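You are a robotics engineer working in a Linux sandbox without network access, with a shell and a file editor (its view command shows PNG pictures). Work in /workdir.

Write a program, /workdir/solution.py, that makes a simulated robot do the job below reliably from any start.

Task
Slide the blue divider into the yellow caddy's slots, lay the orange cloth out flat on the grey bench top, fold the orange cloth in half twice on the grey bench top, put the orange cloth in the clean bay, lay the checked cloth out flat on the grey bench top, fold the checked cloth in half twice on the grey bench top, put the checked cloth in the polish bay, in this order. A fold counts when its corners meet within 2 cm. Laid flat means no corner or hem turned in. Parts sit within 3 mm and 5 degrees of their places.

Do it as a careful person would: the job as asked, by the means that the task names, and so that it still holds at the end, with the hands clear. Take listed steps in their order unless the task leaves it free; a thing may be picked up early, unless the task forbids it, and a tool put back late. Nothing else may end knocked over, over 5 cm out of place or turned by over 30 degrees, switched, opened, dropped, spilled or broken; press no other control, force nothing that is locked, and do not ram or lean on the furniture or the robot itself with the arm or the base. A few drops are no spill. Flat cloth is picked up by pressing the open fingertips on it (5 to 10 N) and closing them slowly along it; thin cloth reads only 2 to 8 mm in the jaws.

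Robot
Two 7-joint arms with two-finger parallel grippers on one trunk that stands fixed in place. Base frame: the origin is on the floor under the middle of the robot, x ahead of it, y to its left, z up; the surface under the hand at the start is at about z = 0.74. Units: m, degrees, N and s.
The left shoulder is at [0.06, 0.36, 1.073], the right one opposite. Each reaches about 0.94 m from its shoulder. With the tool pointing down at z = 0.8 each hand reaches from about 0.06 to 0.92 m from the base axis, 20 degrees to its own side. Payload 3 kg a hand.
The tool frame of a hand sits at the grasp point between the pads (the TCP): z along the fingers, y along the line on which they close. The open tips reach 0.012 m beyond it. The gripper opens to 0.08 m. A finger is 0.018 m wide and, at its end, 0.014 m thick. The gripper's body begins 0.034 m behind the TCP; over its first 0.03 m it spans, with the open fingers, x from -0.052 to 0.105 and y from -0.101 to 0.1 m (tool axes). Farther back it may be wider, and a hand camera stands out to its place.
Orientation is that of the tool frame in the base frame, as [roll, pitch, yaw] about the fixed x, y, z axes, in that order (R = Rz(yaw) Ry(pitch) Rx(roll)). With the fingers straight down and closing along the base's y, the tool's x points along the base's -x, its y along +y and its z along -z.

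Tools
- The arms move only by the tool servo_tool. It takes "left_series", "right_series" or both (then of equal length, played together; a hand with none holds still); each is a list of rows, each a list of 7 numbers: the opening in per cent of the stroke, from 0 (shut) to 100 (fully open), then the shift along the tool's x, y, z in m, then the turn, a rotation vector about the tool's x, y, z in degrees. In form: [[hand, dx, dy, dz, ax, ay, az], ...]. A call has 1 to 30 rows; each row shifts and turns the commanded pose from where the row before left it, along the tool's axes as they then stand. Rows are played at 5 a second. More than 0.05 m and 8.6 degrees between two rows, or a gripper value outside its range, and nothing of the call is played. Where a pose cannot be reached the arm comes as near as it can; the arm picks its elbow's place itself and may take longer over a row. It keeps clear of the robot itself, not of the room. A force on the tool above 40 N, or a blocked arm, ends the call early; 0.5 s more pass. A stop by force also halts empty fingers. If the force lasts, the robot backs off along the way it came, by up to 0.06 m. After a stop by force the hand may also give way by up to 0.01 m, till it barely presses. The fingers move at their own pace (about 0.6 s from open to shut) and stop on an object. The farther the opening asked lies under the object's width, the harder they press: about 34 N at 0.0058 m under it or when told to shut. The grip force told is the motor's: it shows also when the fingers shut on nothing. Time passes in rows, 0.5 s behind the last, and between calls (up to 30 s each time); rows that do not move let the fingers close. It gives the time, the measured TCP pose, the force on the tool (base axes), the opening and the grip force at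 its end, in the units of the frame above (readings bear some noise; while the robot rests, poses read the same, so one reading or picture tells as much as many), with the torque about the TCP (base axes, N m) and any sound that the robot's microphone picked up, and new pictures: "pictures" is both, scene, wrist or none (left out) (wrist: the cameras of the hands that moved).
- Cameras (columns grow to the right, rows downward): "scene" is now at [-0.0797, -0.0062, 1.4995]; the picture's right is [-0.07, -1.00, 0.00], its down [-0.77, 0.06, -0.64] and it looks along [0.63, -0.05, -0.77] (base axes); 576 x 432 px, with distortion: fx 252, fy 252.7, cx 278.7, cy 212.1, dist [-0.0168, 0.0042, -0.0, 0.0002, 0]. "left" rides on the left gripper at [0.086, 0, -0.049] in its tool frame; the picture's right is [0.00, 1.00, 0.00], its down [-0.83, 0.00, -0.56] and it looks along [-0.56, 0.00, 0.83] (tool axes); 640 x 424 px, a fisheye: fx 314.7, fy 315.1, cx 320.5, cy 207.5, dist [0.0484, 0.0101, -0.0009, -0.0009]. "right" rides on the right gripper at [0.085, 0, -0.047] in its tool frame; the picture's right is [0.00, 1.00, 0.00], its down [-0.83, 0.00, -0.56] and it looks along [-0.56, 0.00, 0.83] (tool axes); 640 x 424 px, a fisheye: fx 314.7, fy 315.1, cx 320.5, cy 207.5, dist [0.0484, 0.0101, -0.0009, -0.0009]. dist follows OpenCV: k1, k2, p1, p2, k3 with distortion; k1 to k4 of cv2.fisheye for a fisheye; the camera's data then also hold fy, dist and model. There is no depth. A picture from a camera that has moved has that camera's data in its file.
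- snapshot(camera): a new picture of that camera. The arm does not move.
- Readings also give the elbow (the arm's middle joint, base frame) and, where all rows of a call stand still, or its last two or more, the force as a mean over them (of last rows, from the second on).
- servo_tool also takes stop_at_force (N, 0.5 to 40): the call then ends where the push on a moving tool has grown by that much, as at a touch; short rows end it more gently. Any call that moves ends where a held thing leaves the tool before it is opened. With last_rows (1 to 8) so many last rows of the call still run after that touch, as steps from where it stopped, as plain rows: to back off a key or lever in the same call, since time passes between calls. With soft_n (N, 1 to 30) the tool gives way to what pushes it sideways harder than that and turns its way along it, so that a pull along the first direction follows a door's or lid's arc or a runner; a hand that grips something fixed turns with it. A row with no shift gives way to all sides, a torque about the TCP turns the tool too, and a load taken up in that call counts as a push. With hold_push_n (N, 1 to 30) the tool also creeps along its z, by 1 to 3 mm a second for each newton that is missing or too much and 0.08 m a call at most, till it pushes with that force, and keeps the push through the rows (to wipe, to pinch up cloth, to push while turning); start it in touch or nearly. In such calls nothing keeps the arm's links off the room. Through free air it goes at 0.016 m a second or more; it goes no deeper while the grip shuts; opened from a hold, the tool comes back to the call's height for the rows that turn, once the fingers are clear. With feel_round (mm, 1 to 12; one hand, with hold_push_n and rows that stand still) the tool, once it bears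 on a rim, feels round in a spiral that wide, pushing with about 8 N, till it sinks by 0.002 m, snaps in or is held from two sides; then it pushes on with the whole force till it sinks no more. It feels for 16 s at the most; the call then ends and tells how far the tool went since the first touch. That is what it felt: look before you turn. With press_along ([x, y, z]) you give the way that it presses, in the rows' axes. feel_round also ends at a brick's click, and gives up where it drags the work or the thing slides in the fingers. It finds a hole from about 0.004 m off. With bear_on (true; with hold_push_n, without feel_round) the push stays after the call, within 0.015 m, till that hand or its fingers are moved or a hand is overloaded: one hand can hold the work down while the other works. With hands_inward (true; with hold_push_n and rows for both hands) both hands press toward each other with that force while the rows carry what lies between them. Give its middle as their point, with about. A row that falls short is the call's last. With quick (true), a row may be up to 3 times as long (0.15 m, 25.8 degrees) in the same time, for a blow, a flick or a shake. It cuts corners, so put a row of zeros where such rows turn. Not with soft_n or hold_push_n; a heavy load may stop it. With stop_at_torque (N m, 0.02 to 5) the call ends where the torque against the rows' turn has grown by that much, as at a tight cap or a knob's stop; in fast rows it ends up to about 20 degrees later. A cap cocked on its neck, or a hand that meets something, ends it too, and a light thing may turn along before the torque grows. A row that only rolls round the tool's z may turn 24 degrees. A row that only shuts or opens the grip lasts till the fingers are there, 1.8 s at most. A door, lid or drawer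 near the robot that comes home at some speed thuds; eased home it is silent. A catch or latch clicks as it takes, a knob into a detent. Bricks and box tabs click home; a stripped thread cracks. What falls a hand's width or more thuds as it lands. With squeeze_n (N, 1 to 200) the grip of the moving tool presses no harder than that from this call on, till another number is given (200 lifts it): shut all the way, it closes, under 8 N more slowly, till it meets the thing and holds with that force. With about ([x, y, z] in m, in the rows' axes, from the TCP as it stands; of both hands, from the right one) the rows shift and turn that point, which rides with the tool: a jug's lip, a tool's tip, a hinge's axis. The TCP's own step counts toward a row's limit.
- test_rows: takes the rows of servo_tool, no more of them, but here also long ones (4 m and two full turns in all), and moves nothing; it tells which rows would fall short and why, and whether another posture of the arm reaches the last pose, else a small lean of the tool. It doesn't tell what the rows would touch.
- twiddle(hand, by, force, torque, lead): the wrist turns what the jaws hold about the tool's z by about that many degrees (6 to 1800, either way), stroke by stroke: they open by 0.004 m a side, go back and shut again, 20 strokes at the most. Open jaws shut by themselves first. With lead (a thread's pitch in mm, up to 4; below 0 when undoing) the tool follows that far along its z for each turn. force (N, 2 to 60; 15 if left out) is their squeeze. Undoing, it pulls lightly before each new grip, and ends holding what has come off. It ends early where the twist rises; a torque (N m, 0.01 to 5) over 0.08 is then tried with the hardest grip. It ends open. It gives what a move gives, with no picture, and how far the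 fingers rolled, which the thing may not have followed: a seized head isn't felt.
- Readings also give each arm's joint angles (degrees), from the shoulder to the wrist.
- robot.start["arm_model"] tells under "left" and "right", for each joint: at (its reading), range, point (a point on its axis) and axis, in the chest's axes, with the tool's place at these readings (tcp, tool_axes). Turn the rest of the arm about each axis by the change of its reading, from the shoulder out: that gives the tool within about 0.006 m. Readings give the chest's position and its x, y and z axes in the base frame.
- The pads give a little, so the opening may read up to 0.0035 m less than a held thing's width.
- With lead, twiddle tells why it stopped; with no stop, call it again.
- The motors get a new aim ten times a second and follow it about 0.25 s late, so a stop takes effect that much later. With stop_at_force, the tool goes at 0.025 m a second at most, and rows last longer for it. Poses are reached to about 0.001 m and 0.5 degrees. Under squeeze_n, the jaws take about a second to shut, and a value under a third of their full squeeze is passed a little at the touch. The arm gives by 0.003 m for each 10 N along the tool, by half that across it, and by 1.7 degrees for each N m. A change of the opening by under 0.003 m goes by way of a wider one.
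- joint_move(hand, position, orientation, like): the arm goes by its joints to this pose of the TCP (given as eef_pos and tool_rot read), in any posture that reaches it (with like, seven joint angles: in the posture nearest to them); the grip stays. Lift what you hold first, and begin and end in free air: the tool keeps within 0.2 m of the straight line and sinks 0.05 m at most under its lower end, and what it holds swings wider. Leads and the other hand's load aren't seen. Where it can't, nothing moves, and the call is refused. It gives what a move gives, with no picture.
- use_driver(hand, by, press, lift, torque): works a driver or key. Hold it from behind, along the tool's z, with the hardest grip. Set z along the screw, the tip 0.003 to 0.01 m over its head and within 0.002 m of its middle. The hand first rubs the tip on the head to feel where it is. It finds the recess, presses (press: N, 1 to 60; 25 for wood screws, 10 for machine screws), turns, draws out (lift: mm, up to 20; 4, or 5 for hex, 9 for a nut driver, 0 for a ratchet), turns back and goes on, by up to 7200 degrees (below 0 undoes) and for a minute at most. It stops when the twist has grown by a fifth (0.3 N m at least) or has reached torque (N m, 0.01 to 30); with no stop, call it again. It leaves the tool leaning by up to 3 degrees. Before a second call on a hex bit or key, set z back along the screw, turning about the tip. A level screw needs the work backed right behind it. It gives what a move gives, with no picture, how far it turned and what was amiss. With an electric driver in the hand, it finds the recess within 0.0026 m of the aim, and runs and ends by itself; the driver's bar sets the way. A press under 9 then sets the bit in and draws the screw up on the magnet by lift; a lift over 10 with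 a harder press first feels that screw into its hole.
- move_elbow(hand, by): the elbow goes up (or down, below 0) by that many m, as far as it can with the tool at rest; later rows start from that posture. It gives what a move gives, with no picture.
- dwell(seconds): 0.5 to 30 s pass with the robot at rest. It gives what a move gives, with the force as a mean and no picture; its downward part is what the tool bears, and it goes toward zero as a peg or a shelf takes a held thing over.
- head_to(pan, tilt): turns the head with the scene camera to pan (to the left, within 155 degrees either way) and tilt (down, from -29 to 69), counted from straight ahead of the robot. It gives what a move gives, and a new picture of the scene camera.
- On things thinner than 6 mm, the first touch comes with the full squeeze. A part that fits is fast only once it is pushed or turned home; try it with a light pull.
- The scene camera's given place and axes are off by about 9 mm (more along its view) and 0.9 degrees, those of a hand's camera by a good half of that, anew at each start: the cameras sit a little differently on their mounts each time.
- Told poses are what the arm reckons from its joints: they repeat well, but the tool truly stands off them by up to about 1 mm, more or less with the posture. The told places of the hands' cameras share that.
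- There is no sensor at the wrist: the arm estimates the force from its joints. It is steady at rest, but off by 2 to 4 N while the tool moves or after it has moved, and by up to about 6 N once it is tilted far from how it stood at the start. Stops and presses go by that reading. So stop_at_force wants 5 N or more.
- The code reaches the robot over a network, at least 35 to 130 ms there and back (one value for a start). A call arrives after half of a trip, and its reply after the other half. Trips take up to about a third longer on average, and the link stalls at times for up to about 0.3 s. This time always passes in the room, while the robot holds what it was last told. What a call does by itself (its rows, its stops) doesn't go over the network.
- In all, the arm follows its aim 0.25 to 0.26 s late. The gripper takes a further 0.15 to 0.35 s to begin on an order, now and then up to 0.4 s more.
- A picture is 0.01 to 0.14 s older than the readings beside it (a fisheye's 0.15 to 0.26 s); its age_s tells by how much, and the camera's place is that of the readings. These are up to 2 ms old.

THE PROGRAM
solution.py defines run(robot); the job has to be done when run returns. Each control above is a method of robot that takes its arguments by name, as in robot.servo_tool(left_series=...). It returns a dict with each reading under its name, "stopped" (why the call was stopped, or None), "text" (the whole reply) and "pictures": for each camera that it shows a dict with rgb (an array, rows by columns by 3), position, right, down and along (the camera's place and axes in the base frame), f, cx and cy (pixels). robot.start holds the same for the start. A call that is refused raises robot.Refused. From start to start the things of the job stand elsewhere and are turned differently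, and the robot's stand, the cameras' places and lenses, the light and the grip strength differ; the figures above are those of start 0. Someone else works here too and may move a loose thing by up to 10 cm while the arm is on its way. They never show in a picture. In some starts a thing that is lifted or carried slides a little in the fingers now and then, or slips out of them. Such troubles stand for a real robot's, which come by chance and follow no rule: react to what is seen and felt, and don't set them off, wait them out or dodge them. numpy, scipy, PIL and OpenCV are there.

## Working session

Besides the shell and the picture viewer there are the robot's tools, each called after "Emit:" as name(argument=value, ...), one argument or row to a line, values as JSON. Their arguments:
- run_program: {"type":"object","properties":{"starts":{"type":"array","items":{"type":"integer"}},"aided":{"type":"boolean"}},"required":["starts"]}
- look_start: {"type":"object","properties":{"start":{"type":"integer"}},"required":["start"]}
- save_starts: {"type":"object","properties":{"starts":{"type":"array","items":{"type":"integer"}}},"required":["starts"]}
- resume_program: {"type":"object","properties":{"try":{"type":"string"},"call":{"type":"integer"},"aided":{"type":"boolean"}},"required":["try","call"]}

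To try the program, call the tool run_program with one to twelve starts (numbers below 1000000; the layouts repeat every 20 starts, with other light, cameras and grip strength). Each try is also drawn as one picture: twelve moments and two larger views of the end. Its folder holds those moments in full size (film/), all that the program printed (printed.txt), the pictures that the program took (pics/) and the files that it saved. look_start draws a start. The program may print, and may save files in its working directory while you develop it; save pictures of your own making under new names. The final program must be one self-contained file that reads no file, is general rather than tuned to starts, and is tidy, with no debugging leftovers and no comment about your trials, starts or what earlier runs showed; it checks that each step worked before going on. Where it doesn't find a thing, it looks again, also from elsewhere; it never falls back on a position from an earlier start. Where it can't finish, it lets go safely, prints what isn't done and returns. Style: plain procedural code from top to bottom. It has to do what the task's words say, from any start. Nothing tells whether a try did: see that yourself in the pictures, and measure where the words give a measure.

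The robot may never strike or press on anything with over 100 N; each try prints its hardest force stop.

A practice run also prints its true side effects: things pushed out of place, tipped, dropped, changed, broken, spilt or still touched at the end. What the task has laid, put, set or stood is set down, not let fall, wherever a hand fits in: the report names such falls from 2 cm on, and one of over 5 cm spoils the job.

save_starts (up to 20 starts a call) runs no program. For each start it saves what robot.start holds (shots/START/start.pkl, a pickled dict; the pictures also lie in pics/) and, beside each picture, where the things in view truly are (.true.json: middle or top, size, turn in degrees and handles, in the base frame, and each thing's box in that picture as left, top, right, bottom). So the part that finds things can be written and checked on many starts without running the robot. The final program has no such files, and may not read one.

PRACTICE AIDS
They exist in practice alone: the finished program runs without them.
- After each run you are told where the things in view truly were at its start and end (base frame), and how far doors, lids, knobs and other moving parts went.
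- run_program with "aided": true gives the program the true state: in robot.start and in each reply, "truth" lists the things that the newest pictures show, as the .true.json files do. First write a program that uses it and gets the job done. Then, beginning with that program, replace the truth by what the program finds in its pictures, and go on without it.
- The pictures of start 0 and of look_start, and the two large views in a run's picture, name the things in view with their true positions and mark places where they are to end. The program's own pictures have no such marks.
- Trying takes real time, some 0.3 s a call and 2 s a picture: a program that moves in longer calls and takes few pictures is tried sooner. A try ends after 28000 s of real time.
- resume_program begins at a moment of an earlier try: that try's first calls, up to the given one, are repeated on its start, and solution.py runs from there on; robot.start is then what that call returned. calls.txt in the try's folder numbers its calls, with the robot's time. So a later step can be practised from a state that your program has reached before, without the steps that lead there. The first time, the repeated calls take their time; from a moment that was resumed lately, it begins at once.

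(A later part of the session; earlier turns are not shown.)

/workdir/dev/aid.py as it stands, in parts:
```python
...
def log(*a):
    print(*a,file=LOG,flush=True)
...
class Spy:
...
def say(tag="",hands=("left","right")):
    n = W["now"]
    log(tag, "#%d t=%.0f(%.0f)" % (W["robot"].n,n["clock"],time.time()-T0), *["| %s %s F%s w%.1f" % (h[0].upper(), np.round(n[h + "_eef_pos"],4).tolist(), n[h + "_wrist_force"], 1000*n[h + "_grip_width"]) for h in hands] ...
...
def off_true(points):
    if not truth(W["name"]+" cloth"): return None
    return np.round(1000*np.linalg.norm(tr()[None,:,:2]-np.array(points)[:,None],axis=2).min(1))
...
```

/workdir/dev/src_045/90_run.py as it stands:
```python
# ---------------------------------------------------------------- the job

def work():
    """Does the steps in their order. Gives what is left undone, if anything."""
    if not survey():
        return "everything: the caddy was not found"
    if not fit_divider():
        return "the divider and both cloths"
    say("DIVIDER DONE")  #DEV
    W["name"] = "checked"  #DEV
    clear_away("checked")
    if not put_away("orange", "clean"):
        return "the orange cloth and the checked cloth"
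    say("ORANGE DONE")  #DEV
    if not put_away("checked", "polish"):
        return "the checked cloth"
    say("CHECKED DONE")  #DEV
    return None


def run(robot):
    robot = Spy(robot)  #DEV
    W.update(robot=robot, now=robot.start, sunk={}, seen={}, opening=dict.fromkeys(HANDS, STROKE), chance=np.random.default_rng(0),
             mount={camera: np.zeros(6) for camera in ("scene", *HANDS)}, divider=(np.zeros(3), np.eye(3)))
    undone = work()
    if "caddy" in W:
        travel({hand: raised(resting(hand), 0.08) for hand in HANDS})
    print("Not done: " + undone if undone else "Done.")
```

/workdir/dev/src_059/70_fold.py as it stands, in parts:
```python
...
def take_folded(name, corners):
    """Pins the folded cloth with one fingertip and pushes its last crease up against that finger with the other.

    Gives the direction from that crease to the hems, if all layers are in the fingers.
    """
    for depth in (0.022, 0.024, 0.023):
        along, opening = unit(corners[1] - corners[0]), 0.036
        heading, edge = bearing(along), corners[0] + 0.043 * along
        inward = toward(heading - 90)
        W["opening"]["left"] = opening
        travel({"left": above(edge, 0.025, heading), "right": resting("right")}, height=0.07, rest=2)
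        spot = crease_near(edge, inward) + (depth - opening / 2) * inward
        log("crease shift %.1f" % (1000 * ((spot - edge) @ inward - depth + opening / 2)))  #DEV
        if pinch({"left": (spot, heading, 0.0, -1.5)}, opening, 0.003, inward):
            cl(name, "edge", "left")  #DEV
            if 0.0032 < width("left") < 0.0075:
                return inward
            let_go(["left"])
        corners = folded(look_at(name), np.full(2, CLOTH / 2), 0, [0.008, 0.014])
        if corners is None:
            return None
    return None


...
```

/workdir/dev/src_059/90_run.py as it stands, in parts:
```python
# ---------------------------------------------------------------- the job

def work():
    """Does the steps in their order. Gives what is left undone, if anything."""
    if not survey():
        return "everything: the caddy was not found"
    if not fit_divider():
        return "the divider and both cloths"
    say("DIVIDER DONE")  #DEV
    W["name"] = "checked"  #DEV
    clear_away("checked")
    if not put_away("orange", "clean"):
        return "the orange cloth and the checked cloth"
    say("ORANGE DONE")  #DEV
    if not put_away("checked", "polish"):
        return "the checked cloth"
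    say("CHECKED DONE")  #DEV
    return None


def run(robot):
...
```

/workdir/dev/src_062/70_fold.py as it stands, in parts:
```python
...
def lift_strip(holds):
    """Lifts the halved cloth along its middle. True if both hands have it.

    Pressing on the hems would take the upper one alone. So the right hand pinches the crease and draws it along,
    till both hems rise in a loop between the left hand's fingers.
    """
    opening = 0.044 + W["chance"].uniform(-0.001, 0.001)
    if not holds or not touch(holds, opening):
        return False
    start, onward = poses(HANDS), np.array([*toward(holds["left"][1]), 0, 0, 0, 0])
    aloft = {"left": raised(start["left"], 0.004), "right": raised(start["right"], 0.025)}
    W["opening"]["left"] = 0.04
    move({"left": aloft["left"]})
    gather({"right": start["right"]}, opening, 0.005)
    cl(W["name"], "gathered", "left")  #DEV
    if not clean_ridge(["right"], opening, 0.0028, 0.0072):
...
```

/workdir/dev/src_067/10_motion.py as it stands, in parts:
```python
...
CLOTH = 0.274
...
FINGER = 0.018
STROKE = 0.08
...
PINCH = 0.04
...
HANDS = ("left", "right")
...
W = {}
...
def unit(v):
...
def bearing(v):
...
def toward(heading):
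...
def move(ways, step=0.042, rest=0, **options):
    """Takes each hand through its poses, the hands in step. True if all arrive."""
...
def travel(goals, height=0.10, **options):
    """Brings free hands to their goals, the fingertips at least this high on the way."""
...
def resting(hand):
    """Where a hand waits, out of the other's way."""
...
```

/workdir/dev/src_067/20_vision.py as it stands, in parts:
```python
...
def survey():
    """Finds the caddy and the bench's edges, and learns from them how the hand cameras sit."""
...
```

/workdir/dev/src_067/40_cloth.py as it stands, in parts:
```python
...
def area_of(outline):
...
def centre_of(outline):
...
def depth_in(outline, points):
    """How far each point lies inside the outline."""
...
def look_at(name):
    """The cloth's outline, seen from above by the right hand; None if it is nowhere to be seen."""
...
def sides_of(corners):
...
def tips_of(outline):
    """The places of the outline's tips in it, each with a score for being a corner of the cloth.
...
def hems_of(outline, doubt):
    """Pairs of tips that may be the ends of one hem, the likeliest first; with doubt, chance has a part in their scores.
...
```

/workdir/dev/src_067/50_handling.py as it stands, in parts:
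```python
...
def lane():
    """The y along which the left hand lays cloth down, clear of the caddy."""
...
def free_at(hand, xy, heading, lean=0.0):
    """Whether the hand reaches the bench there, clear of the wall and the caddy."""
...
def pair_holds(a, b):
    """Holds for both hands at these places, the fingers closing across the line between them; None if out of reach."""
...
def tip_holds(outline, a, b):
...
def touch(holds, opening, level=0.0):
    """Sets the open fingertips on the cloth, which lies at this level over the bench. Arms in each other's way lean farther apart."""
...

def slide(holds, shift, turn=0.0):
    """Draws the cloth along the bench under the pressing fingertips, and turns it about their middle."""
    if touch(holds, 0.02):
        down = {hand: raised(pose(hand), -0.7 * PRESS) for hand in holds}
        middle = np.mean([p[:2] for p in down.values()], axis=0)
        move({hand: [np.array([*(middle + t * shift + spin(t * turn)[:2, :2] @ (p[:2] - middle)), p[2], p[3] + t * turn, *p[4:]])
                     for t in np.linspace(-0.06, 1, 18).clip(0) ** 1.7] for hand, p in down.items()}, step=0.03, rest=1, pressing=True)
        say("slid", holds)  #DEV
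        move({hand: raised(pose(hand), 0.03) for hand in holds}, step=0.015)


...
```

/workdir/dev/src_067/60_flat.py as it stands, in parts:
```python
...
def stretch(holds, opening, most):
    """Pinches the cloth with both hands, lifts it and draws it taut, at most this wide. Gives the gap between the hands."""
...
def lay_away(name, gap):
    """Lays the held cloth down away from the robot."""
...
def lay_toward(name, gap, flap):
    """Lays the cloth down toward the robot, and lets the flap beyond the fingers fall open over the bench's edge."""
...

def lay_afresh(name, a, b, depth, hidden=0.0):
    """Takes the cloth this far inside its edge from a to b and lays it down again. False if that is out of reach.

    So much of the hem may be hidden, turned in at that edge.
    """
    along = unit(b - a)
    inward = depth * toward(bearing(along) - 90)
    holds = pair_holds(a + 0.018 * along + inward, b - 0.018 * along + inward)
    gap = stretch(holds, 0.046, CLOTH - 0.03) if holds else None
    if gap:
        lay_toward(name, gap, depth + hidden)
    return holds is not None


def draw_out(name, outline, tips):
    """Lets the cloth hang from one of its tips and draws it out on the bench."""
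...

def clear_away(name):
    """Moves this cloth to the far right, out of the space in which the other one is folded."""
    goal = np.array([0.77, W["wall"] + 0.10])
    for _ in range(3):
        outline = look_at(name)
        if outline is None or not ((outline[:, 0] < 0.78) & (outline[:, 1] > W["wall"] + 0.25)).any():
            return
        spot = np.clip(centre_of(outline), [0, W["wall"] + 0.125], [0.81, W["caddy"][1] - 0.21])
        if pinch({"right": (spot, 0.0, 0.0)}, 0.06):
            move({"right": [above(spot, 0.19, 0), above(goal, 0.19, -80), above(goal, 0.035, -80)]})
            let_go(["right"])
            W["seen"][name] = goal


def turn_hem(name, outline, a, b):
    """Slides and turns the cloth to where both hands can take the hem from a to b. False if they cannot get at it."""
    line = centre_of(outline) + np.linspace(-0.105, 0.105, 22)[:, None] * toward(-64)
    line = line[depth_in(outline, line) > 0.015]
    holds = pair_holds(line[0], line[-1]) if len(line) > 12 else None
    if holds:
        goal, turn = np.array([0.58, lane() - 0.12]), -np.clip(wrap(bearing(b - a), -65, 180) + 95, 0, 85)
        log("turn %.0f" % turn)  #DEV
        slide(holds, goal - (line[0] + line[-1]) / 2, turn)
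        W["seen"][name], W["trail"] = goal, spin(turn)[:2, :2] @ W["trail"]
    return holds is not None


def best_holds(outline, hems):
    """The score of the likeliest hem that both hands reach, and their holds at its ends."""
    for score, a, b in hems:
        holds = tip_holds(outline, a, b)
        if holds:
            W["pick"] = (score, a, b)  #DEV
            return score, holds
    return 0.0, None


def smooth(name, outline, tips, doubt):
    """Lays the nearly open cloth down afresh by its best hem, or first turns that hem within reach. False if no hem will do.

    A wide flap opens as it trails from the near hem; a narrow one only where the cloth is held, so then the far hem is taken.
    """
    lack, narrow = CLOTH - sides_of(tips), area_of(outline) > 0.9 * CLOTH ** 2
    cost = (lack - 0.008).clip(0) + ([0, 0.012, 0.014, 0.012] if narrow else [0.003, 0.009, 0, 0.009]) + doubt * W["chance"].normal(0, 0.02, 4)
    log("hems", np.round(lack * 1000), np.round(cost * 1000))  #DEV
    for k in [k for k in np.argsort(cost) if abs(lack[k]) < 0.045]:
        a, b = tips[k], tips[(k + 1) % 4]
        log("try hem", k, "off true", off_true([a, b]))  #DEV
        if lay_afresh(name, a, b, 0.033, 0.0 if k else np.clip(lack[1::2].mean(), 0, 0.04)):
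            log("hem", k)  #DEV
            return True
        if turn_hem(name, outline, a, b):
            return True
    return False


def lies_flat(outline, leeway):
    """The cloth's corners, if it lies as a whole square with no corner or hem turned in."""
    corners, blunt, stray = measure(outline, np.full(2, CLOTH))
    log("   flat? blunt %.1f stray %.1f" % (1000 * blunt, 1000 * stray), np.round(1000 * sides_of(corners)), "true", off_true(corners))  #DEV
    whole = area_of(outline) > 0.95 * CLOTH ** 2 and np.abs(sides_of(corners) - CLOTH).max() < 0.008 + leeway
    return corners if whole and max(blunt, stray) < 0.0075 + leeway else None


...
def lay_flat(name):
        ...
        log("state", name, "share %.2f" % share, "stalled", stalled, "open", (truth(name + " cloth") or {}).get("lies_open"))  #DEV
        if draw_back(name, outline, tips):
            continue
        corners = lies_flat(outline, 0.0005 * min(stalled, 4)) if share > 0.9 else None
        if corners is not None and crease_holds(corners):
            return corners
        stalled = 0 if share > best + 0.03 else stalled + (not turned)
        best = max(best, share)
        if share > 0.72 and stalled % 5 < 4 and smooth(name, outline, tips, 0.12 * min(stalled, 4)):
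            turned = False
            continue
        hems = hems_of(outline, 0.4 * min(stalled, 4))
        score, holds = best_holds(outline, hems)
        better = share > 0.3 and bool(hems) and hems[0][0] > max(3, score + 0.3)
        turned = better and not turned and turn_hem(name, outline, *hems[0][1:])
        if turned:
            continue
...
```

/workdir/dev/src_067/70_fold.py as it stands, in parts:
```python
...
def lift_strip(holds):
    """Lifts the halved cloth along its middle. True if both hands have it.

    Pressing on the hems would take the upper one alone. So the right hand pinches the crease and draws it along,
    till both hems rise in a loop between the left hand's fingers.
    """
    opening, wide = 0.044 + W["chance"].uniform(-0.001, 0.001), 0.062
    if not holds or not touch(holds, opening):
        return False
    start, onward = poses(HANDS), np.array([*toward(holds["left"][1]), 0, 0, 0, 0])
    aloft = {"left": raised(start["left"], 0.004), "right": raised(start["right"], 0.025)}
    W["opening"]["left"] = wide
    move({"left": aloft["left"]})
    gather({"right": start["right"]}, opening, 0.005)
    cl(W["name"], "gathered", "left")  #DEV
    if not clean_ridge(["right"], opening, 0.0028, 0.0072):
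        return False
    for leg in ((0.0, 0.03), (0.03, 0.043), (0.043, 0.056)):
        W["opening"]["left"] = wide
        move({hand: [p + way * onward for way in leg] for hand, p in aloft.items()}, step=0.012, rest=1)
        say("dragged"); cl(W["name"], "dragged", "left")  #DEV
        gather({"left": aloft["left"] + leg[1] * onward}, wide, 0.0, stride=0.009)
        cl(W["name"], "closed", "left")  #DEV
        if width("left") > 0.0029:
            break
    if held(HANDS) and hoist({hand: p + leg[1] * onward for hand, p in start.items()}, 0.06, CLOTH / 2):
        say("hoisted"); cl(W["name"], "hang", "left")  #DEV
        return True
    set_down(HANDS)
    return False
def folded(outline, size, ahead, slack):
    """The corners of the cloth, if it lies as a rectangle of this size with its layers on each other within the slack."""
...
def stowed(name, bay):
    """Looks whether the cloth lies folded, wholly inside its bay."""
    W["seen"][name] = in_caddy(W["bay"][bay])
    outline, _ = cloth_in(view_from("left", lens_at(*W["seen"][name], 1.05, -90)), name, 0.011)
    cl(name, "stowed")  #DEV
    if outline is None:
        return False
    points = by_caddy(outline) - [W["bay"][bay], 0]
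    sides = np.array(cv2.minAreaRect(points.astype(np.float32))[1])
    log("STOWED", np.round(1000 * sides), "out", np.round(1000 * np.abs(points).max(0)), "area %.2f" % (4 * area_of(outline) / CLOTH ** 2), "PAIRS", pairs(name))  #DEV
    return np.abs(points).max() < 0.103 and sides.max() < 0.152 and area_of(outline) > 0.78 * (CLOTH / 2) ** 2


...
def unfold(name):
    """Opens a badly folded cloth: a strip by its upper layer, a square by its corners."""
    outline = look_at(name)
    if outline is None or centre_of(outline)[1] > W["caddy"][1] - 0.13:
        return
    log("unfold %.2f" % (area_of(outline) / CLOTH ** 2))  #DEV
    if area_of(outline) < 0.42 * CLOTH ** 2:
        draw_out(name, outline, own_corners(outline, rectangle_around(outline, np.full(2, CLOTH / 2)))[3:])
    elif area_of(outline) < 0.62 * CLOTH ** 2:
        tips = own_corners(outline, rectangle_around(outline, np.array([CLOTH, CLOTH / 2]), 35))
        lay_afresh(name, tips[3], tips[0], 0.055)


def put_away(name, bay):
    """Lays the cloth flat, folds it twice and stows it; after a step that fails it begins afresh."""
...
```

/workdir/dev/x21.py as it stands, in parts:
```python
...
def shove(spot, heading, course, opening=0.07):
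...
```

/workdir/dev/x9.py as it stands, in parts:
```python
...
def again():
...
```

```bash
cd /workdir && python3 - <<'E'
import re
def sub(f,a,b,n=1):
    s=open(f).read(); assert s.count(a)>=1,(f,a); open(f,'w').write(s.replace(a,b) if n==0 else s.replace(a,b,n))
F='src/70_fold.py'
sub(F,'''    opening, wide = 0.044 + W["chance"].uniform(-0.001, 0.001), 0.062
''','''    opening = 0.044 + W["chance"].uniform(-0.001, 0.001)
''')
sub(F,'''    W["opening"]["left"] = wide
    move({"left": aloft["left"]})''','''    move({"left": aloft["left"]})''')
sub(F,'W["opening"]["left"] = wide','W["opening"]["left"] = opening')
sub(F,'onward}, wide, 0.0, stride=0.009)','onward}, opening, 0.0, stride=0.009)')
sub(F,'0.78 * (CLOTH / 2) ** 2','0.7 * (CLOTH / 2) ** 2')
F='src/60_flat.py'
sub(F,'''def lay_afresh(name, a, b, depth, hidden=0.0):
    """Takes the cloth this far inside its edge from a to b and lays it down again. False if that is out of reach.

    So much of the hem may be hidden, turned in at that edge.
    """
    along = unit(b - a)
    inward = depth * toward(bearing(along) - 90)
    holds = pair_holds(a + 0.018 * along + inward, b - 0.018 * along + inward)
    gap = stretch(holds, 0.046, CLOTH - 0.03) if holds else None
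    if gap:
        lay_toward(name, gap, depth + hidden)
    return holds is not None
''','''def lay_afresh(name, outline, a, b, depth=0.033):
    """Takes the cloth this far inside its edge from a to b and lays it down again. False if it cannot be held there."""
    along = unit(b - a)
    inward = toward(bearing(along) + 90)
    inward *= np.copysign(depth, inward @ (centre_of(outline) - a))
    spots = [a + FINGER * along + inward, b - FINGER * along + inward]
    holds = pair_holds(*spots) if depth_in(outline, spots).min() > 0.005 else None
    gap = stretch(holds, 0.046, CLOTH - 0.03) if holds else None
    if gap:
        lay_toward(name, gap, depth)
    return holds is not None
''')
sub(F,'lay_afresh(name, a, b, 0.033, 0.0 if k else np.clip(lack[1::2].mean(), 0, 0.04))','lay_afresh(name, outline, a, b)')
sub('src/70_fold.py','lay_afresh(name, tips[3], tips[0], 0.055)','lay_afresh(name, outline, tips[3], tips[0], 0.055)')
sub(F,'''    whole = area_of(outline) > 0.95 * CLOTH ** 2 and np.abs(sides_of(corners) - CLOTH).max() < 0.008 + leeway
''','''    lack = np.abs(sides_of(corners) - CLOTH)
    whole = area_of(outline) > 0.955 * CLOTH ** 2 and lack.max() < 0.014 and (lack[:2] + lack[2:]).max() < 0.014 + leeway
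''')
s=open(F).read()
a=s.index('def clear_away'); b=s.index('def turn_hem')
s=s[:a]+'''def shove(name, outline, goal):
    """Slides a heaped cloth to the goal with the right hand, which keeps its shape. False if the hand cannot get at it."""
    spot = centre_of(outline)
    headings = [h for h in (0, 45, 90, -45) if free_at("right", spot, h) and free_at("right", goal, h)]
    if headings:
        log("shove", np.round(spot, 3), np.round(goal, 3))  #DEV
        slide({"right": (spot, headings[0], 0.0)}, goal - spot, opening=0.06)
        W["seen"][name] = goal
    return bool(headings)


def clear_away(name):
    """Moves this cloth to the far right, out of the space in which the other one is folded."""
    for _ in range(3):
        outline = look_at(name)
        if outline is None or not ((outline[:, 0] < 0.78) & (outline[:, 1] > W["wall"] + 0.26)).any():
            return
        shove(name, outline, np.array([0.76, W["wall"] + 0.125]))


'''+s[b:]
open(F,'w').write(s)
sub('src/50_handling.py','def slide(holds, shift, turn=0.0):','def slide(holds, shift, turn=0.0, opening=0.02):')
sub('src/50_handling.py','if touch(holds, 0.02):','if touch(holds, opening):')
sub(F,'''def best_holds(outline, hems):
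    """The score of the likeliest hem that both hands reach, and their holds at its ends."""
    for score, a, b in hems:
        holds = tip_holds(outline, a, b)
        if holds:
            W["pick"] = (score, a, b)  #DEV
            return score, holds
    return 0.0, None
''','''def open_out(name, outline, a, b):
    """Lets the cloth hang from two of its tips and lays it down again. A pinch creases a corner, so a whole hem is held farther in."""
    log("pair", np.round(a, 3), np.round(b, 3), "off true", off_true([a, b]))  #DEV
    if np.linalg.norm(a - b) > CLOTH - 0.025 and area_of(outline) > 0.55 * CLOTH ** 2 and lay_afresh(name, outline, a, b):
        log("hem 9")  #DEV
        return
    gap = stretch(tip_holds(outline, a, b), PINCH, 0.29)
    if gap:
        lay_away(name, gap)
''')
s=open(F).read()
a=s.index('        if share > 0.72 and stalled % 5 < 4'); 
s=s[:a]+'''        if share > 0.72 and (stalled % 5 < 4 or share > 0.9) and smooth(name, outline, tips, 0.12 * min(stalled, 4)):
            turned = False
            continue
        hems, goal = hems_of(outline, 0.4 * min(stalled, 4)), np.array([0.57, lane() - 0.12])
        score, *ends = next((hem for hem in hems if tip_holds(outline, *hem[1:])), (0.0,))
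        if not turned and share < 0.5 and centre_of(outline)[1] < goal[1] - 0.15:
            turned = shove(name, outline, goal)
        else:
            turned = not turned and share > 0.3 and bool(hems) and hems[0][0] > max(3, score + 0.3) and turn_hem(name, outline, *hems[0][1:])
        if turned:
            continue
        log("score %.2f" % score)  #DEV
        if score > 0.5 and (stalled < 5 or share > 0.72):
            open_out(name, outline, *ends)
        else:
            tips = sorted(tips_of(outline), key=lambda tip: -tip[1] + 0.6 * W["chance"].normal())
            draw_out(name, outline, [outline[i] for i, _ in tips])
            best, stalled = 0.0, 0
    return None
'''
open(F,'w').write(s)
E
cat dev/t_line.py; cat dev/x35.py | head -40; cat build.sh
```

```text
# one-line timeline per try
import sys,re,glob
for f in sorted(glob.glob('/workdir/runs/%s_start*/log.txt'%sys.argv[1]),key=lambda f:int(re.search(r'start(\d+)',f).group(1))):
    if len(sys.argv)>2 and re.search(r'start(\d+)',f).group(1) not in sys.argv[2].split(','): continue
    s=''; look=0; t=0
    for l in open(f):
        m=re.search(r' t=(\d+)',l); t=int(m.group(1)) if m else t
        if l.startswith('look'): look=int(re.match(r'look(\d+)',l).group(1))
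        elif l.startswith('state'): s+=' %d:%s'%(look,re.search(r'share (\S+)',l).group(1).lstrip('0'))
        elif re.match(r'hem \d|turn \d',l): s+=l[0].upper()+l.split()[1]
        elif l.startswith('slide'): s+='S'
        elif l.startswith('pair'): s+='P'+('f' if 'True' in l else '')
        elif l.startswith('unfold'): s+=' U'+l.split()[1][1:]
        elif l.startswith('dragged'): s+='d'
        elif l.startswith('draw'): s+='D'
        elif l.startswith('fetch'): s+=' FETCH'
        elif l.startswith('pinch'): s+='[%s]'%'/'.join('%.0f'%float(x) if not 2.5<float(x)<5.5 else x for x in re.findall(r' w([\d.]+)',l))
        elif l.startswith('SET DOWN'): s+='!'
        elif l.startswith('RESTORED'): s+='R'
        elif 'STOP call' in l: s+='*' if 'limit' in l else '^'
        elif 'SHORT' in l: s+='~'
        elif l.startswith('FOLD_') and 'True' in l: s+=' <F%d'%(1 if 'FIRST' in l else 2)
        elif l.startswith('FOLDED'):
            p=re.search(r'PAIRS \[(.*)\]',l); p=[int(float(x)) for x in p.group(1).split()] if p else [0]*6
            s+=' %d:%s%d>'%(look,'ok' if 'True' in l else 'BAD',p[1] if p[5]>200 else p[5])
        elif l.startswith('STOWED'):
            p=re.search(r'PAIRS \[(.*)\]',l); s+=' STOWED%s'%(int(float(p.group(1).split()[-1])) if p else '')
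        elif 'DONE' in l: s+=' ##%s %d##'%(l.split()[0],t)
    print(re.search(r'start(\d+)',f).group(1),s,'t=%d'%t,'\n')
def run(robot):
    name=resume(robot); W["opening"].update(left=0.03,right=0.03); W["seen"][name]=np.array([0.49,-0.055])
    c=as_square(name)
    if take_folded(c):
        lay_in_bay(BAY); photo("left"); cl(name,"stowed"); log("STOWED PAIRS",pairs(name))
#!/bin/bash
# build.sh dev [runfile] | final
cd /workdir/src
if [ "$1" = final ]; then cat [0-8]*.py 90_run.py | grep -v '#DEV' > ../solution.py
else cat [0-8]*.py ../dev/aid.py ../dev/res.py ${2:-90_run.py} > ../solution.py; fi
python3 -m py_compile ../solution.py && wc -l ../solution.py
```

```bash
cd /workdir && python3 - <<'E'
def sub(f,a,b,n=1):
    s=open(f).read(); assert s.count(a)>=1,(f,a); open(f,'w').write(s.replace(a,b) if n==0 else s.replace(a,b,n))
F='src/60_flat.py'
s=open(F).read()
a=s.index('def shove'); b=s.index('def clear_away')
s=s[:a]+'''def shove(name, outline, goal):
    """Slides a heaped cloth to the goal with the right hand, which keeps its shape. False if the hand cannot get at it."""
    centre = centre_of(outline)
    for inward in (0, 0.025, 0.05):
        spot = centre + inward * unit(goal - centre)
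        for heading in (0, 45, 90, -45):
            if free_at("right", spot, heading) and free_at("right", goal, heading):
                log("shove", np.round(spot, 3), np.round(goal, 3))  #DEV
                slide({"right": (spot, heading, 0.0)}, goal - spot, opening=0.06)
                W["seen"][name] = goal
                return True
    return False


'''+s[b:]
open(F,'w').write(s)
sub('dev/t_line.py',"        elif l.startswith('slide'): s+='S'\n","        elif l.startswith('slide'): s+='S'\n        elif l.startswith('shove'): s+='V'\n")
E
cat > dev/x37.py <<'E'
PATIENCE=300
def run(robot):
    robot = Spy(robot)
    W.update(robot=robot, now=robot.start, sunk={}, seen={}, trail=np.zeros(2), opening=dict.fromkeys(HANDS, STROKE),
             chance=np.random.default_rng(0), mount={camera: np.zeros(6) for camera in ("scene", *HANDS)}, divider=(np.zeros(3), np.eye(3)))
    survey(); W["name"]="orange"
    travel({"left": resting("left")})
    shove("orange", look_at("orange"), np.array([0.50, W["wall"]+0.118]))
    W["name"]="checked"; clear_away("checked")
    if put_away("checked","polish"): say("CHECKED DONE")
    print("end")
E
sed -n '/^def survey/,/^def [a-z_]*(/p' src/20_vision.py src/30_divider.py; ./build.sh dev && python3 dev/lint.py | tail -3; python3 dev/fake4.py 2>&1 | tail -5
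```

```text
def survey():
    """Finds the caddy and the bench's edges, and learns from them how the hand cameras sit."""
    marks = caddy_marks(W["robot"].start["pictures"]["scene"] | {"name": "scene"})
    for pan, tilt in ((15, 50), (45, 45), (-30, 45)):
        if not marks:
            W["now"] = W["robot"].head_to(pan=pan, tilt=tilt)
            marks = caddy_marks(photo("scene"))
    if not marks:
        return False
    guess_caddy(marks)
    fit(marks, caddy=(50, 50, 20))
    x, y = W["caddy"][:2]
    tour = [(lens_at(x, y + 0.08, 1.22, 0), lens_at(x - 0.05, y - 0.40, 1.27, 0)),
            (lens_at(x - 0.13, y + 0.10, 1.08, -60, -10), lens_at(x - 0.05, y - 0.36, 1.12, 60, -5)),
            (lens_at(x + 0.08, y + 0.02, 1.03, -90), lens_at(x + 0.05, y - 0.42, 1.00, 100, 10)),
            (lens_at(x - 0.01, y + 0.01, 1.13, -170), None)]
    pictures = []
    for left, right in tour:
        travel({"left": left, "right": resting("right") if right is None else right}, rest=2)
        pictures += [photo(hand) for hand in (HANDS if right is not None else ["left"])]
    marks = [mark for picture in pictures for mark in caddy_marks(picture)]
    if not marks:
        return False
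    error = fit(marks, mounts=(6, 6, 6, 0.6, 0.6, 0.6) * 2, caddy=(50, 50, 20))
    find_bench_edges(pictures[1])
    read_labels(pictures[::2])
    log("survey", round(error, 2), np.round(W["caddy"], 4), "true", truth("yellow wiper caddy")["centre"], "front %.3f wall %.3f" % (W["front"], W["wall"]), W["bay"], np.round(W["mount"]["left"], 1), np.round(W["mount"]["right"], 1))  #DEV
    return error < 1.5


# ---------------------------------------------------------------- the divider
# W["divider"] is its middle and its axes (along, across, up), W["held"] the same in the left tool's axes.
# It is held off its middle, so that the camera looks straight down its near end onto the caddy's rim.

def divider_heading():
1513 ../solution.py
UNDEFINED OVER in resume
unused ['resume', 'run', 'start_no']
dups []
    hang ora [[335, 14, 746], [340, 12, 741], [336, 9, 743], [331, 13, 745]] open 0.26 top 0.755 sides [7, 5, 7, 4]
in bay #192 t=413(4) | L [0.5744, 0.2909, 0.7686] F[0.0, 0.0, 0.0] w3.5 elb 0.20 [7, 6, 5, 122, -1, 52, 12]
    stowed ora [[335, 14, 746], [340, 12, 741], [336, 9, 743], [331, 13, 745]] open 0.26 top 0.755 sides [7, 5, 7, 4]
STOWED [133. 133.] out [239. 368.] area 0.90 PAIRS [ 4.  5.  6.  7.  7. 10.]
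ran out of looks
```

```bash
cd /workdir && ./build.sh dev ../dev/x37.py && cp -r src dev/src_068
```

```text
1496 ../solution.py
```

Emit:
run_program(
  starts=[200,201,202,203,204,205,206,207,208,209,210,211],
  aided=true,
)

```text
start 200: the program ran to its end; ended at 313 s after 138 calls; force stops 0; side effects: none; picture: runs/068_start200/film.png
truly, at the start (base frame, m): blue divider middle [0.489, 0.421, 0.78], turned -70.0 degrees; orange cloth middle [0.412, -0.271, 0.758], its own corners [[0.389, -0.289, 0.741], [0.35, -0.206, 0.741], [0.438, -0.183, 0.741], [0.485, -0.351, 0.741]], 30% lying open; grey bench top top [0.645, 0.295, 0.74], turned 90.0 degrees; clean bay top [0.57, 0.25, 0.744], turned -180.0 degrees; checked cloth middle [0.638, -0.255, 0.757], its own corners [[0.694, -0.303, 0.744], [0.683, -0.192, 0.743], [0.63, -0.143, 0.744], [0.603, -0.316, 0.745]], 27% lying open; polish bay top [0.38, 0.25, 0.744], turned -180.0 degrees; yellow wiper caddy middle [0.475, 0.25, 0.767], turned -180.0 degrees; divider rest middle [0.489, 0.421, 0.751], turned -70.0 degrees; oil can middle [0.955, -0.429, 0.833], turned -110.0 degrees; hex key set middle [0.995, -0.24, 0.754], turned 102.0 degrees
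truly, at the end (base frame, m): blue divider middle [0.489, 0.418, 0.78], turned -70.0 degrees; orange cloth middle [0.475, -0.419, 0.752], its own corners [[0.416, -0.387, 0.741], [0.383, -0.356, 0.755], [0.495, -0.318, 0.748], [0.589, -0.496, 0.741]], 35% lying open; grey bench top top [0.645, 0.295, 0.74], turned 90.0 degrees; clean bay top [0.57, 0.25, 0.744], turned -180.0 degrees; checked cloth middle [0.369, 0.243, 0.748], its own corners [[0.297, 0.292, 0.746], [0.293, 0.295, 0.751], [0.293, 0.302, 0.751], [0.297, 0.302, 0.746]], 26% lying open; polish bay top [0.38, 0.25, 0.744], turned -180.0 degrees; yellow wiper caddy middle [0.475, 0.25, 0.767], turned -180.0 degrees; divider rest middle [0.489, 0.421, 0.751], turned -70.0 degrees; oil can middle [0.955, -0.429, 0.833], turned -110.0 degrees; hex key set middle [0.995, -0.24, 0.754], turned 102.0 degrees
end

start 201: the program ran to its end; ended at 372 s after 159 calls; force stops 0; side effects: none; picture: runs/068_start201/film.png
truly, at the start (base frame, m): blue divider middle [0.526, 0.439, 0.78], turned -90.0 degrees; orange cloth middle [0.512, -0.271, 0.758], its own corners [[0.489, -0.289, 0.741], [0.45, -0.206, 0.741], [0.538, -0.183, 0.741], [0.585, -0.351, 0.741]], 30% lying open; grey bench top top [0.745, 0.295, 0.74], turned 90.0 degrees; clean bay top [0.67, 0.25, 0.744], turned -180.0 degrees; checked cloth middle [0.738, -0.255, 0.757], its own corners [[0.794, -0.303, 0.744], [0.783, -0.192, 0.743], [0.73, -0.143, 0.744], [0.703, -0.316, 0.745]], 27% lying open; polish bay top [0.48, 0.25, 0.744], turned -180.0 degrees; yellow wiper caddy middle [0.575, 0.25, 0.767], turned -180.0 degrees; divider rest middle [0.526, 0.439, 0.751], turned -90.0 degrees
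truly, at the end (base frame, m): blue divider middle [0.526, 0.439, 0.78], turned -90.0 degrees; orange cloth middle [0.481, -0.421, 0.753], its own corners [[0.46, -0.431, 0.741], [0.41, -0.353, 0.742], [0.498, -0.316, 0.75], [0.578, -0.507, 0.743]], 34% lying open; grey bench top top [0.745, 0.295, 0.74], turned 90.0 degrees; clean bay top [0.67, 0.25, 0.744], turned -180.0 degrees; checked cloth middle [0.472, 0.248, 0.748], its own corners [[0.404, 0.299, 0.745], [0.404, 0.308, 0.747], [0.396, 0.308, 0.748], [0.397, 0.301, 0.753]], 27% lying open; polish bay top [0.48, 0.25, 0.744], turned -180.0 degrees; yellow wiper caddy middle [0.575, 0.25, 0.767], turned -180.0 degrees; divider rest middle [0.526, 0.439, 0.751], turned -90.0 degrees
end

start 202: the program ran to its end; ended at 275 s after 122 calls; force stops 1, the hardest at 40 N; side effects: none; picture: runs/068_start202/film.png
truly, at the start (base frame, m): blue divider middle [0.589, 0.407, 0.78], turned -92.0 degrees; orange cloth middle [0.512, -0.271, 0.758], its own corners [[0.489, -0.289, 0.741], [0.45, -0.206, 0.741], [0.538, -0.183, 0.741], [0.585, -0.351, 0.741]], 30% lying open; grey bench top top [0.745, 0.295, 0.74], turned 90.0 degrees; clean bay top [0.67, 0.25, 0.744], turned -180.0 degrees; checked cloth middle [0.738, -0.255, 0.757], its own corners [[0.794, -0.303, 0.744], [0.783, -0.192, 0.743], [0.73, -0.143, 0.744], [0.703, -0.316, 0.745]], 27% lying open; polish bay top [0.48, 0.25, 0.744], turned -180.0 degrees; yellow wiper caddy middle [0.575, 0.25, 0.767], turned -180.0 degrees; divider rest middle [0.589, 0.407, 0.751], turned -92.0 degrees
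truly, at the end (base frame, m): blue divider middle [0.589, 0.405, 0.78], turned -92.0 degrees; orange cloth middle [0.482, -0.421, 0.752], its own corners [[0.444, -0.418, 0.741], [0.401, -0.358, 0.743], [0.493, -0.31, 0.745], [0.576, -0.511, 0.741]], 36% lying open; grey bench top top [0.745, 0.295, 0.74], turned 90.0 degrees; clean bay top [0.67, 0.25, 0.744], turned -180.0 degrees; checked cloth middle [0.473, 0.245, 0.748], its own corners [[0.408, 0.307, 0.746], [0.399, 0.306, 0.749], [0.398, 0.301, 0.752], [0.407, 0.302, 0.745]], 27% lying open; polish bay top [0.48, 0.25, 0.744], turned -180.0 degrees; yellow wiper caddy middle [0.575, 0.25, 0.767], turned -180.0 degrees; divider rest middle [0.589, 0.407, 0.751], turned -92.0 degrees
end

start 203: the program ran to its end; ended at 325 s after 140 calls; force stops 0; side effects: none; picture: runs/068_start203/film.png
truly, at the start (base frame, m): blue divider middle [0.602, 0.448, 0.78], turned -110.0 degrees; orange cloth middle [0.512, -0.271, 0.758], its own corners [[0.489, -0.289, 0.741], [0.45, -0.206, 0.741], [0.538, -0.183, 0.741], [0.585, -0.351, 0.741]], 30% lying open; grey bench top top [0.745, 0.295, 0.74], turned 90.0 degrees; clean bay top [0.67, 0.25, 0.744], turned -180.0 degrees; checked cloth middle [0.738, -0.255, 0.757], its own corners [[0.794, -0.303, 0.744], [0.783, -0.192, 0.743], [0.73, -0.143, 0.744], [0.703, -0.316, 0.745]], 27% lying open; polish bay top [0.48, 0.25, 0.744], turned -180.0 degrees; yellow wiper caddy middle [0.575, 0.25, 0.767], turned -180.0 degrees; divider rest middle [0.602, 0.448, 0.751], turned -110.0 degrees
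truly, at the end (base frame, m): blue divider middle [0.602, 0.448, 0.78], turned -110.0 degrees; orange cloth middle [0.481, -0.421, 0.752], its own corners [[0.444, -0.416, 0.741], [0.402, -0.353, 0.744], [0.497, -0.315, 0.749], [0.582, -0.513, 0.741]], 35% lying open; grey bench top top [0.745, 0.295, 0.74], turned 90.0 degrees; clean bay top [0.67, 0.25, 0.744], turned -180.0 degrees; checked cloth middle [0.471, 0.242, 0.748], its own corners [[0.408, 0.305, 0.747], [0.399, 0.302, 0.748], [0.396, 0.299, 0.748], [0.405, 0.3, 0.746]], 27% lying open; polish bay top [0.48, 0.25, 0.744], turned -180.0 degrees; yellow wiper caddy middle [0.575, 0.25, 0.767], turned -180.0 degrees; divider rest middle [0.602, 0.448, 0.751], turned -110.0 degrees
end

start 204: the program ran to its end; ended at 313 s after 131 calls; force stops 0; side effects: none; picture: runs/068_start204/film.png
truly, at the start (base frame, m): blue divider middle [0.44, 0.369, 0.78], turned -91.0 degrees; orange cloth middle [0.462, -0.321, 0.758], its own corners [[0.438, -0.339, 0.741], [0.4, -0.256, 0.741], [0.488, -0.233, 0.741], [0.535, -0.401, 0.741]], 30% lying open; grey bench top top [0.695, 0.245, 0.74], turned 90.0 degrees; clean bay top [0.62, 0.2, 0.744], turned 180.0 degrees; checked cloth middle [0.688, -0.306, 0.757], its own corners [[0.744, -0.354, 0.744], [0.733, -0.243, 0.743], [0.68, -0.193, 0.744], [0.653, -0.367, 0.745]], 27% lying open; polish bay top [0.43, 0.2, 0.744], turned 180.0 degrees; yellow wiper caddy middle [0.525, 0.2, 0.767], turned 180.0 degrees; divider rest middle [0.44, 0.369, 0.751], turned -91.0 degrees
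truly, at the end (base frame, m): blue divider middle [0.44, 0.369, 0.78], turned -91.0 degrees; orange cloth middle [0.475, -0.472, 0.751], its own corners [[0.422, -0.447, 0.741], [0.388, -0.407, 0.746], [0.495, -0.368, 0.748], [0.573, -0.564, 0.743]], 37% lying open; grey bench top top [0.695, 0.245, 0.74], turned 90.0 degrees; clean bay top [0.62, 0.2, 0.744], turned 180.0 degrees; checked cloth middle [0.554, -0.163, 0.742], its own corners [[0.408, -0.035, 0.741], [0.681, -0.02, 0.741], [0.7, -0.291, 0.741], [0.427, -0.299, 0.757]], 100% lying open; polish bay top [0.43, 0.2, 0.744], turned 180.0 degrees; yellow wiper caddy middle [0.525, 0.2, 0.767], turned 180.0 degrees; hex key set middle [1.045, -0.29, 0.754], turned 102.0 degrees; oil can middle [1.005, -0.48, 0.833], turned -110.0 degrees
end

start 205: the program ran to its end; ended at 274 s after 118 calls; force stops 0; side effects: none; picture: runs/068_start205/film.png
truly, at the start (base frame, m): blue divider middle [0.511, 0.443, 0.78], turned -91.0 degrees; orange cloth middle [0.462, -0.271, 0.758], its own corners [[0.439, -0.289, 0.741], [0.4, -0.206, 0.741], [0.488, -0.183, 0.741], [0.535, -0.351, 0.741]], 30% lying open; grey bench top top [0.695, 0.295, 0.74], turned 90.0 degrees; clean bay top [0.62, 0.25, 0.744], turned -180.0 degrees; checked cloth middle [0.688, -0.255, 0.757], its own corners [[0.744, -0.303, 0.744], [0.733, -0.192, 0.743], [0.68, -0.143, 0.744], [0.653, -0.316, 0.745]], 27% lying open; polish bay top [0.43, 0.25, 0.744], turned -180.0 degrees; yellow wiper caddy middle [0.525, 0.25, 0.767], turned -180.0 degrees; divider rest middle [0.511, 0.443, 0.751], turned -91.0 degrees
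truly, at the end (base frame, m): blue divider middle [0.511, 0.443, 0.78], turned -91.0 degrees; orange cloth middle [0.478, -0.42, 0.752], its own corners [[0.423, -0.394, 0.741], [0.386, -0.359, 0.749], [0.495, -0.309, 0.745], [0.579, -0.506, 0.741]], 37% lying open; grey bench top top [0.695, 0.295, 0.74], turned 90.0 degrees; clean bay top [0.62, 0.25, 0.744], turned -180.0 degrees; checked cloth middle [0.427, 0.25, 0.748], its own corners [[0.361, 0.302, 0.745], [0.363, 0.314, 0.745], [0.356, 0.315, 0.747], [0.355, 0.313, 0.75]], 27% lying open; polish bay top [0.43, 0.25, 0.744], turned -180.0 degrees; yellow wiper caddy middle [0.525, 0.25, 0.767], turned -180.0 degrees; divider rest middle [0.511, 0.443, 0.751], turned -91.0 degrees
end

start 206: the program ran to its end; ended at 306 s after 130 calls; force stops 7, the hardest at 40 N; side effects: none; picture: runs/068_start206/film.png
truly, at the start (base frame, m): blue divider middle [0.488, 0.398, 0.78], turned -96.0 degrees; orange cloth middle [0.462, -0.271, 0.758], its own corners [[0.438, -0.289, 0.741], [0.4, -0.206, 0.741], [0.488, -0.183, 0.741], [0.535, -0.351, 0.741]], 30% lying open; grey bench top top [0.695, 0.295, 0.74], turned 90.0 degrees; clean bay top [0.62, 0.25, 0.744], turned 180.0 degrees; checked cloth middle [0.688, -0.256, 0.757], its own corners [[0.744, -0.304, 0.744], [0.733, -0.193, 0.743], [0.68, -0.143, 0.744], [0.653, -0.317, 0.745]], 27% lying open; polish bay top [0.43, 0.25, 0.744], turned 180.0 degrees; yellow wiper caddy middle [0.525, 0.25, 0.767], turned 180.0 degrees; divider rest middle [0.488, 0.398, 0.751], turned -96.0 degrees
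truly, at the end (base frame, m): blue divider middle [0.488, 0.398, 0.78], turned -96.0 degrees; orange cloth middle [0.477, -0.423, 0.754], its own corners [[0.433, -0.423, 0.741], [0.389, -0.366, 0.742], [0.492, -0.313, 0.749], [0.575, -0.513, 0.741]], 36% lying open; grey bench top top [0.695, 0.295, 0.74], turned 90.0 degrees; clean bay top [0.62, 0.25, 0.744], turned 180.0 degrees; checked cloth middle [0.345, -0.112, 0.72], its own corners [[0.281, -0.253, 0.656], [0.474, -0.239, 0.741], [0.449, 0.034, 0.745], [0.267, 0.008, 0.641]], 67% lying open; polish bay top [0.43, 0.25, 0.744], turned 180.0 degrees; yellow wiper caddy middle [0.525, 0.25, 0.767], turned 180.0 degrees; divider rest middle [0.488, 0.398, 0.751], turned -96.0 degrees
end

start 207: the program ran to its end; ended at 327 s after 127 calls; force stops 0; side effects: none; picture: runs/068_start207/film.png
truly, at the start (base frame, m): blue divider middle [0.537, 0.366, 0.78], turned -104.0 degrees; orange cloth middle [0.462, -0.321, 0.758], its own corners [[0.439, -0.339, 0.741], [0.4, -0.256, 0.741], [0.488, -0.233, 0.741], [0.535, -0.401, 0.741]], 30% lying open; grey bench top top [0.695, 0.245, 0.74], turned 90.0 degrees; clean bay top [0.62, 0.2, 0.744], turned -180.0 degrees; checked cloth middle [0.688, -0.305, 0.757], its own corners [[0.744, -0.353, 0.744], [0.733, -0.242, 0.743], [0.68, -0.193, 0.744], [0.653, -0.366, 0.745]], 27% lying open; polish bay top [0.43, 0.2, 0.744], turned -180.0 degrees; yellow wiper caddy middle [0.525, 0.2, 0.767], turned -180.0 degrees; divider rest middle [0.537, 0.366, 0.751], turned -104.0 degrees
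truly, at the end (base frame, m): blue divider middle [0.537, 0.366, 0.78], turned -104.0 degrees; orange cloth middle [0.48, -0.461, 0.754], its own corners [[0.434, -0.421, 0.741], [0.403, -0.389, 0.753], [0.491, -0.363, 0.748], [0.592, -0.544, 0.741]], 33% lying open; grey bench top top [0.695, 0.245, 0.74], turned 90.0 degrees; clean bay top [0.62, 0.2, 0.744], turned -180.0 degrees; checked cloth middle [0.36, -0.176, 0.728], its own corners [[0.475, -0.32, 0.741], [0.281, -0.298, 0.65], [0.287, -0.028, 0.676], [0.496, -0.051, 0.746]], 75% lying open; polish bay top [0.43, 0.2, 0.744], turned -180.0 degrees; yellow wiper caddy middle [0.525, 0.2, 0.767], turned -180.0 degrees; divider rest middle [0.537, 0.366, 0.751], turned -104.0 degrees
end

start 208: the program ran to its end; ended at 301 s after 122 calls; force stops 0; side effects: none; picture: runs/068_start208/film.png
truly, at the start (base frame, m): blue divider middle [0.445, 0.351, 0.78], turned -103.0 degrees; orange cloth middle [0.462, -0.321, 0.758], its own corners [[0.438, -0.339, 0.741], [0.4, -0.256, 0.741], [0.488, -0.233, 0.741], [0.535, -0.401, 0.741]], 30% lying open; grey bench top top [0.695, 0.245, 0.74], turned 90.0 degrees; clean bay top [0.62, 0.2, 0.744], turned 180.0 degrees; checked cloth middle [0.688, -0.306, 0.757], its own corners [[0.744, -0.354, 0.744], [0.733, -0.243, 0.743], [0.68, -0.193, 0.744], [0.653, -0.367, 0.745]], 27% lying open; polish bay top [0.43, 0.2, 0.744], turned 180.0 degrees; yellow wiper caddy middle [0.525, 0.2, 0.767], turned 180.0 degrees; divider rest middle [0.445, 0.351, 0.751], turned -103.0 degrees
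truly, at the end (base frame, m): blue divider middle [0.445, 0.351, 0.78], turned -103.0 degrees; orange cloth middle [0.477, -0.468, 0.752], its own corners [[0.424, -0.435, 0.741], [0.393, -0.398, 0.752], [0.497, -0.364, 0.751], [0.582, -0.559, 0.742]], 37% lying open; grey bench top top [0.695, 0.245, 0.74], turned 90.0 degrees; clean bay top [0.62, 0.2, 0.744], turned 180.0 degrees; checked cloth middle [0.554, -0.183, 0.741], its own corners [[0.416, -0.318, 0.743], [0.693, -0.32, 0.742], [0.695, -0.047, 0.741], [0.42, -0.042, 0.741]], 100% lying open; polish bay top [0.43, 0.2, 0.744], turned 180.0 degrees; yellow wiper caddy middle [0.525, 0.2, 0.767], turned 180.0 degrees; hex key set middle [1.045, -0.29, 0.754], turned 102.0 degrees; oil can middle [1.005, -0.48, 0.833], turned -110.0 degrees
end

start 209: the program ran to its end; ended at 313 s after 141 calls; force stops 0; side effects: none; picture: runs/068_start209/film.png
truly, at the start (base frame, m): blue divider middle [0.46, 0.365, 0.78], turned -90.0 degrees; orange cloth middle [0.462, -0.321, 0.758], its own corners [[0.439, -0.339, 0.741], [0.4, -0.256, 0.741], [0.488, -0.233, 0.741], [0.535, -0.401, 0.741]], 30% lying open; grey bench top top [0.695, 0.245, 0.74], turned 90.0 degrees; clean bay top [0.62, 0.2, 0.744], turned -180.0 degrees; checked cloth middle [0.688, -0.305, 0.757], its own corners [[0.744, -0.353, 0.744], [0.733, -0.242, 0.743], [0.68, -0.193, 0.744], [0.653, -0.366, 0.745]], 27% lying open; polish bay top [0.43, 0.2, 0.744], turned -180.0 degrees; yellow wiper caddy middle [0.525, 0.2, 0.767], turned -180.0 degrees; divider rest middle [0.46, 0.365, 0.751], turned -90.0 degrees
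truly, at the end (base frame, m): blue divider middle [0.46, 0.365, 0.78], turned -90.0 degrees; orange cloth middle [0.478, -0.469, 0.752], its own corners [[0.429, -0.442, 0.741], [0.386, -0.41, 0.747], [0.493, -0.36, 0.745], [0.576, -0.478, 0.741]], 33% lying open; checked cloth middle [0.576, -0.183, 0.751], its own corners [[0.575, -0.102, 0.764], [0.566, -0.138, 0.741], [0.588, -0.35, 0.741], [0.537, -0.257, 0.767]], 34% lying open; polish bay top [0.43, 0.2, 0.744], turned -180.0 degrees; yellow wiper caddy middle [0.525, 0.2, 0.767], turned -180.0 degrees; divider rest middle [0.46, 0.365, 0.751], turned -90.0 degrees
end

start 210: the program ran to its end; ended at 308 s after 121 calls; force stops 4, the hardest at 40 N; side effects: none; picture: runs/068_start210/film.png
truly, at the start (base frame, m): blue divider middle [0.49, 0.349, 0.78], turned -58.0 degrees; orange cloth middle [0.412, -0.371, 0.758], its own corners [[0.388, -0.389, 0.741], [0.35, -0.306, 0.741], [0.438, -0.283, 0.741], [0.485, -0.451, 0.741]], 30% lying open; grey bench top top [0.645, 0.195, 0.74], turned 90.0 degrees; clean bay top [0.57, 0.15, 0.744], turned 180.0 degrees; checked cloth middle [0.638, -0.356, 0.757], its own corners [[0.694, -0.404, 0.744], [0.683, -0.293, 0.743], [0.63, -0.243, 0.744], [0.603, -0.417, 0.745]], 27% lying open; polish bay top [0.38, 0.15, 0.744], turned 180.0 degrees; yellow wiper caddy middle [0.475, 0.15, 0.767], turned 180.0 degrees; divider rest middle [0.49, 0.349, 0.751], turned -58.0 degrees
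truly, at the end (base frame, m): blue divider middle [0.49, 0.349, 0.78], turned -58.0 degrees; orange cloth middle [0.475, -0.52, 0.752], its own corners [[0.414, -0.494, 0.741], [0.379, -0.462, 0.749], [0.492, -0.41, 0.749], [0.582, -0.603, 0.743]], 38% lying open; grey bench top top [0.645, 0.195, 0.74], turned 90.0 degrees; clean bay top [0.57, 0.15, 0.744], turned 180.0 degrees; checked cloth middle [0.312, -0.226, 0.728], its own corners [[0.437, -0.089, 0.745], [0.236, -0.091, 0.658], [0.236, -0.364, 0.658], [0.436, -0.363, 0.741]], 73% lying open; polish bay top [0.38, 0.15, 0.744], turned 180.0 degrees; yellow wiper caddy middle [0.475, 0.15, 0.767], turned 180.0 degrees
end

start 211: the program ran to its end; ended at 420 s after 179 calls; force stops 0; side effects: none; picture: runs/068_start211/film.png
truly, at the start (base frame, m): blue divider middle [0.551, 0.437, 0.78], turned -94.0 degrees; orange cloth middle [0.512, -0.271, 0.758], its own corners [[0.488, -0.289, 0.741], [0.45, -0.206, 0.741], [0.538, -0.183, 0.741], [0.585, -0.351, 0.741]], 30% lying open; grey bench top top [0.745, 0.295, 0.74], turned 90.0 degrees; clean bay top [0.67, 0.25, 0.744], turned 180.0 degrees; checked cloth middle [0.738, -0.256, 0.757], its own corners [[0.794, -0.304, 0.744], [0.783, -0.193, 0.743], [0.73, -0.143, 0.744], [0.703, -0.317, 0.745]], 27% lying open; polish bay top [0.48, 0.25, 0.744], turned 180.0 degrees; yellow wiper caddy middle [0.575, 0.25, 0.767], turned 180.0 degrees; divider rest middle [0.551, 0.437, 0.751], turned -94.0 degrees
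truly, at the end (base frame, m): blue divider middle [0.551, 0.437, 0.78], turned -94.0 degrees; orange cloth middle [0.482, -0.42, 0.752], its own corners [[0.449, -0.419, 0.741], [0.406, -0.352, 0.744], [0.498, -0.315, 0.749], [0.582, -0.512, 0.741]], 35% lying open; grey bench top top [0.745, 0.295, 0.74], turned 90.0 degrees; clean bay top [0.67, 0.25, 0.744], turned -180.0 degrees; checked cloth middle [0.473, 0.244, 0.748], its own corners [[0.408, 0.306, 0.745], [0.405, 0.299, 0.745], [0.397, 0.301, 0.749], [0.404, 0.308, 0.747]], 27% lying open; polish bay top [0.48, 0.25, 0.744], turned -180.0 degrees; yellow wiper caddy middle [0.575, 0.25, 0.767], turned -180.0 degrees; divider rest middle [0.551, 0.437, 0.751], turned -94.0 degrees
end
```

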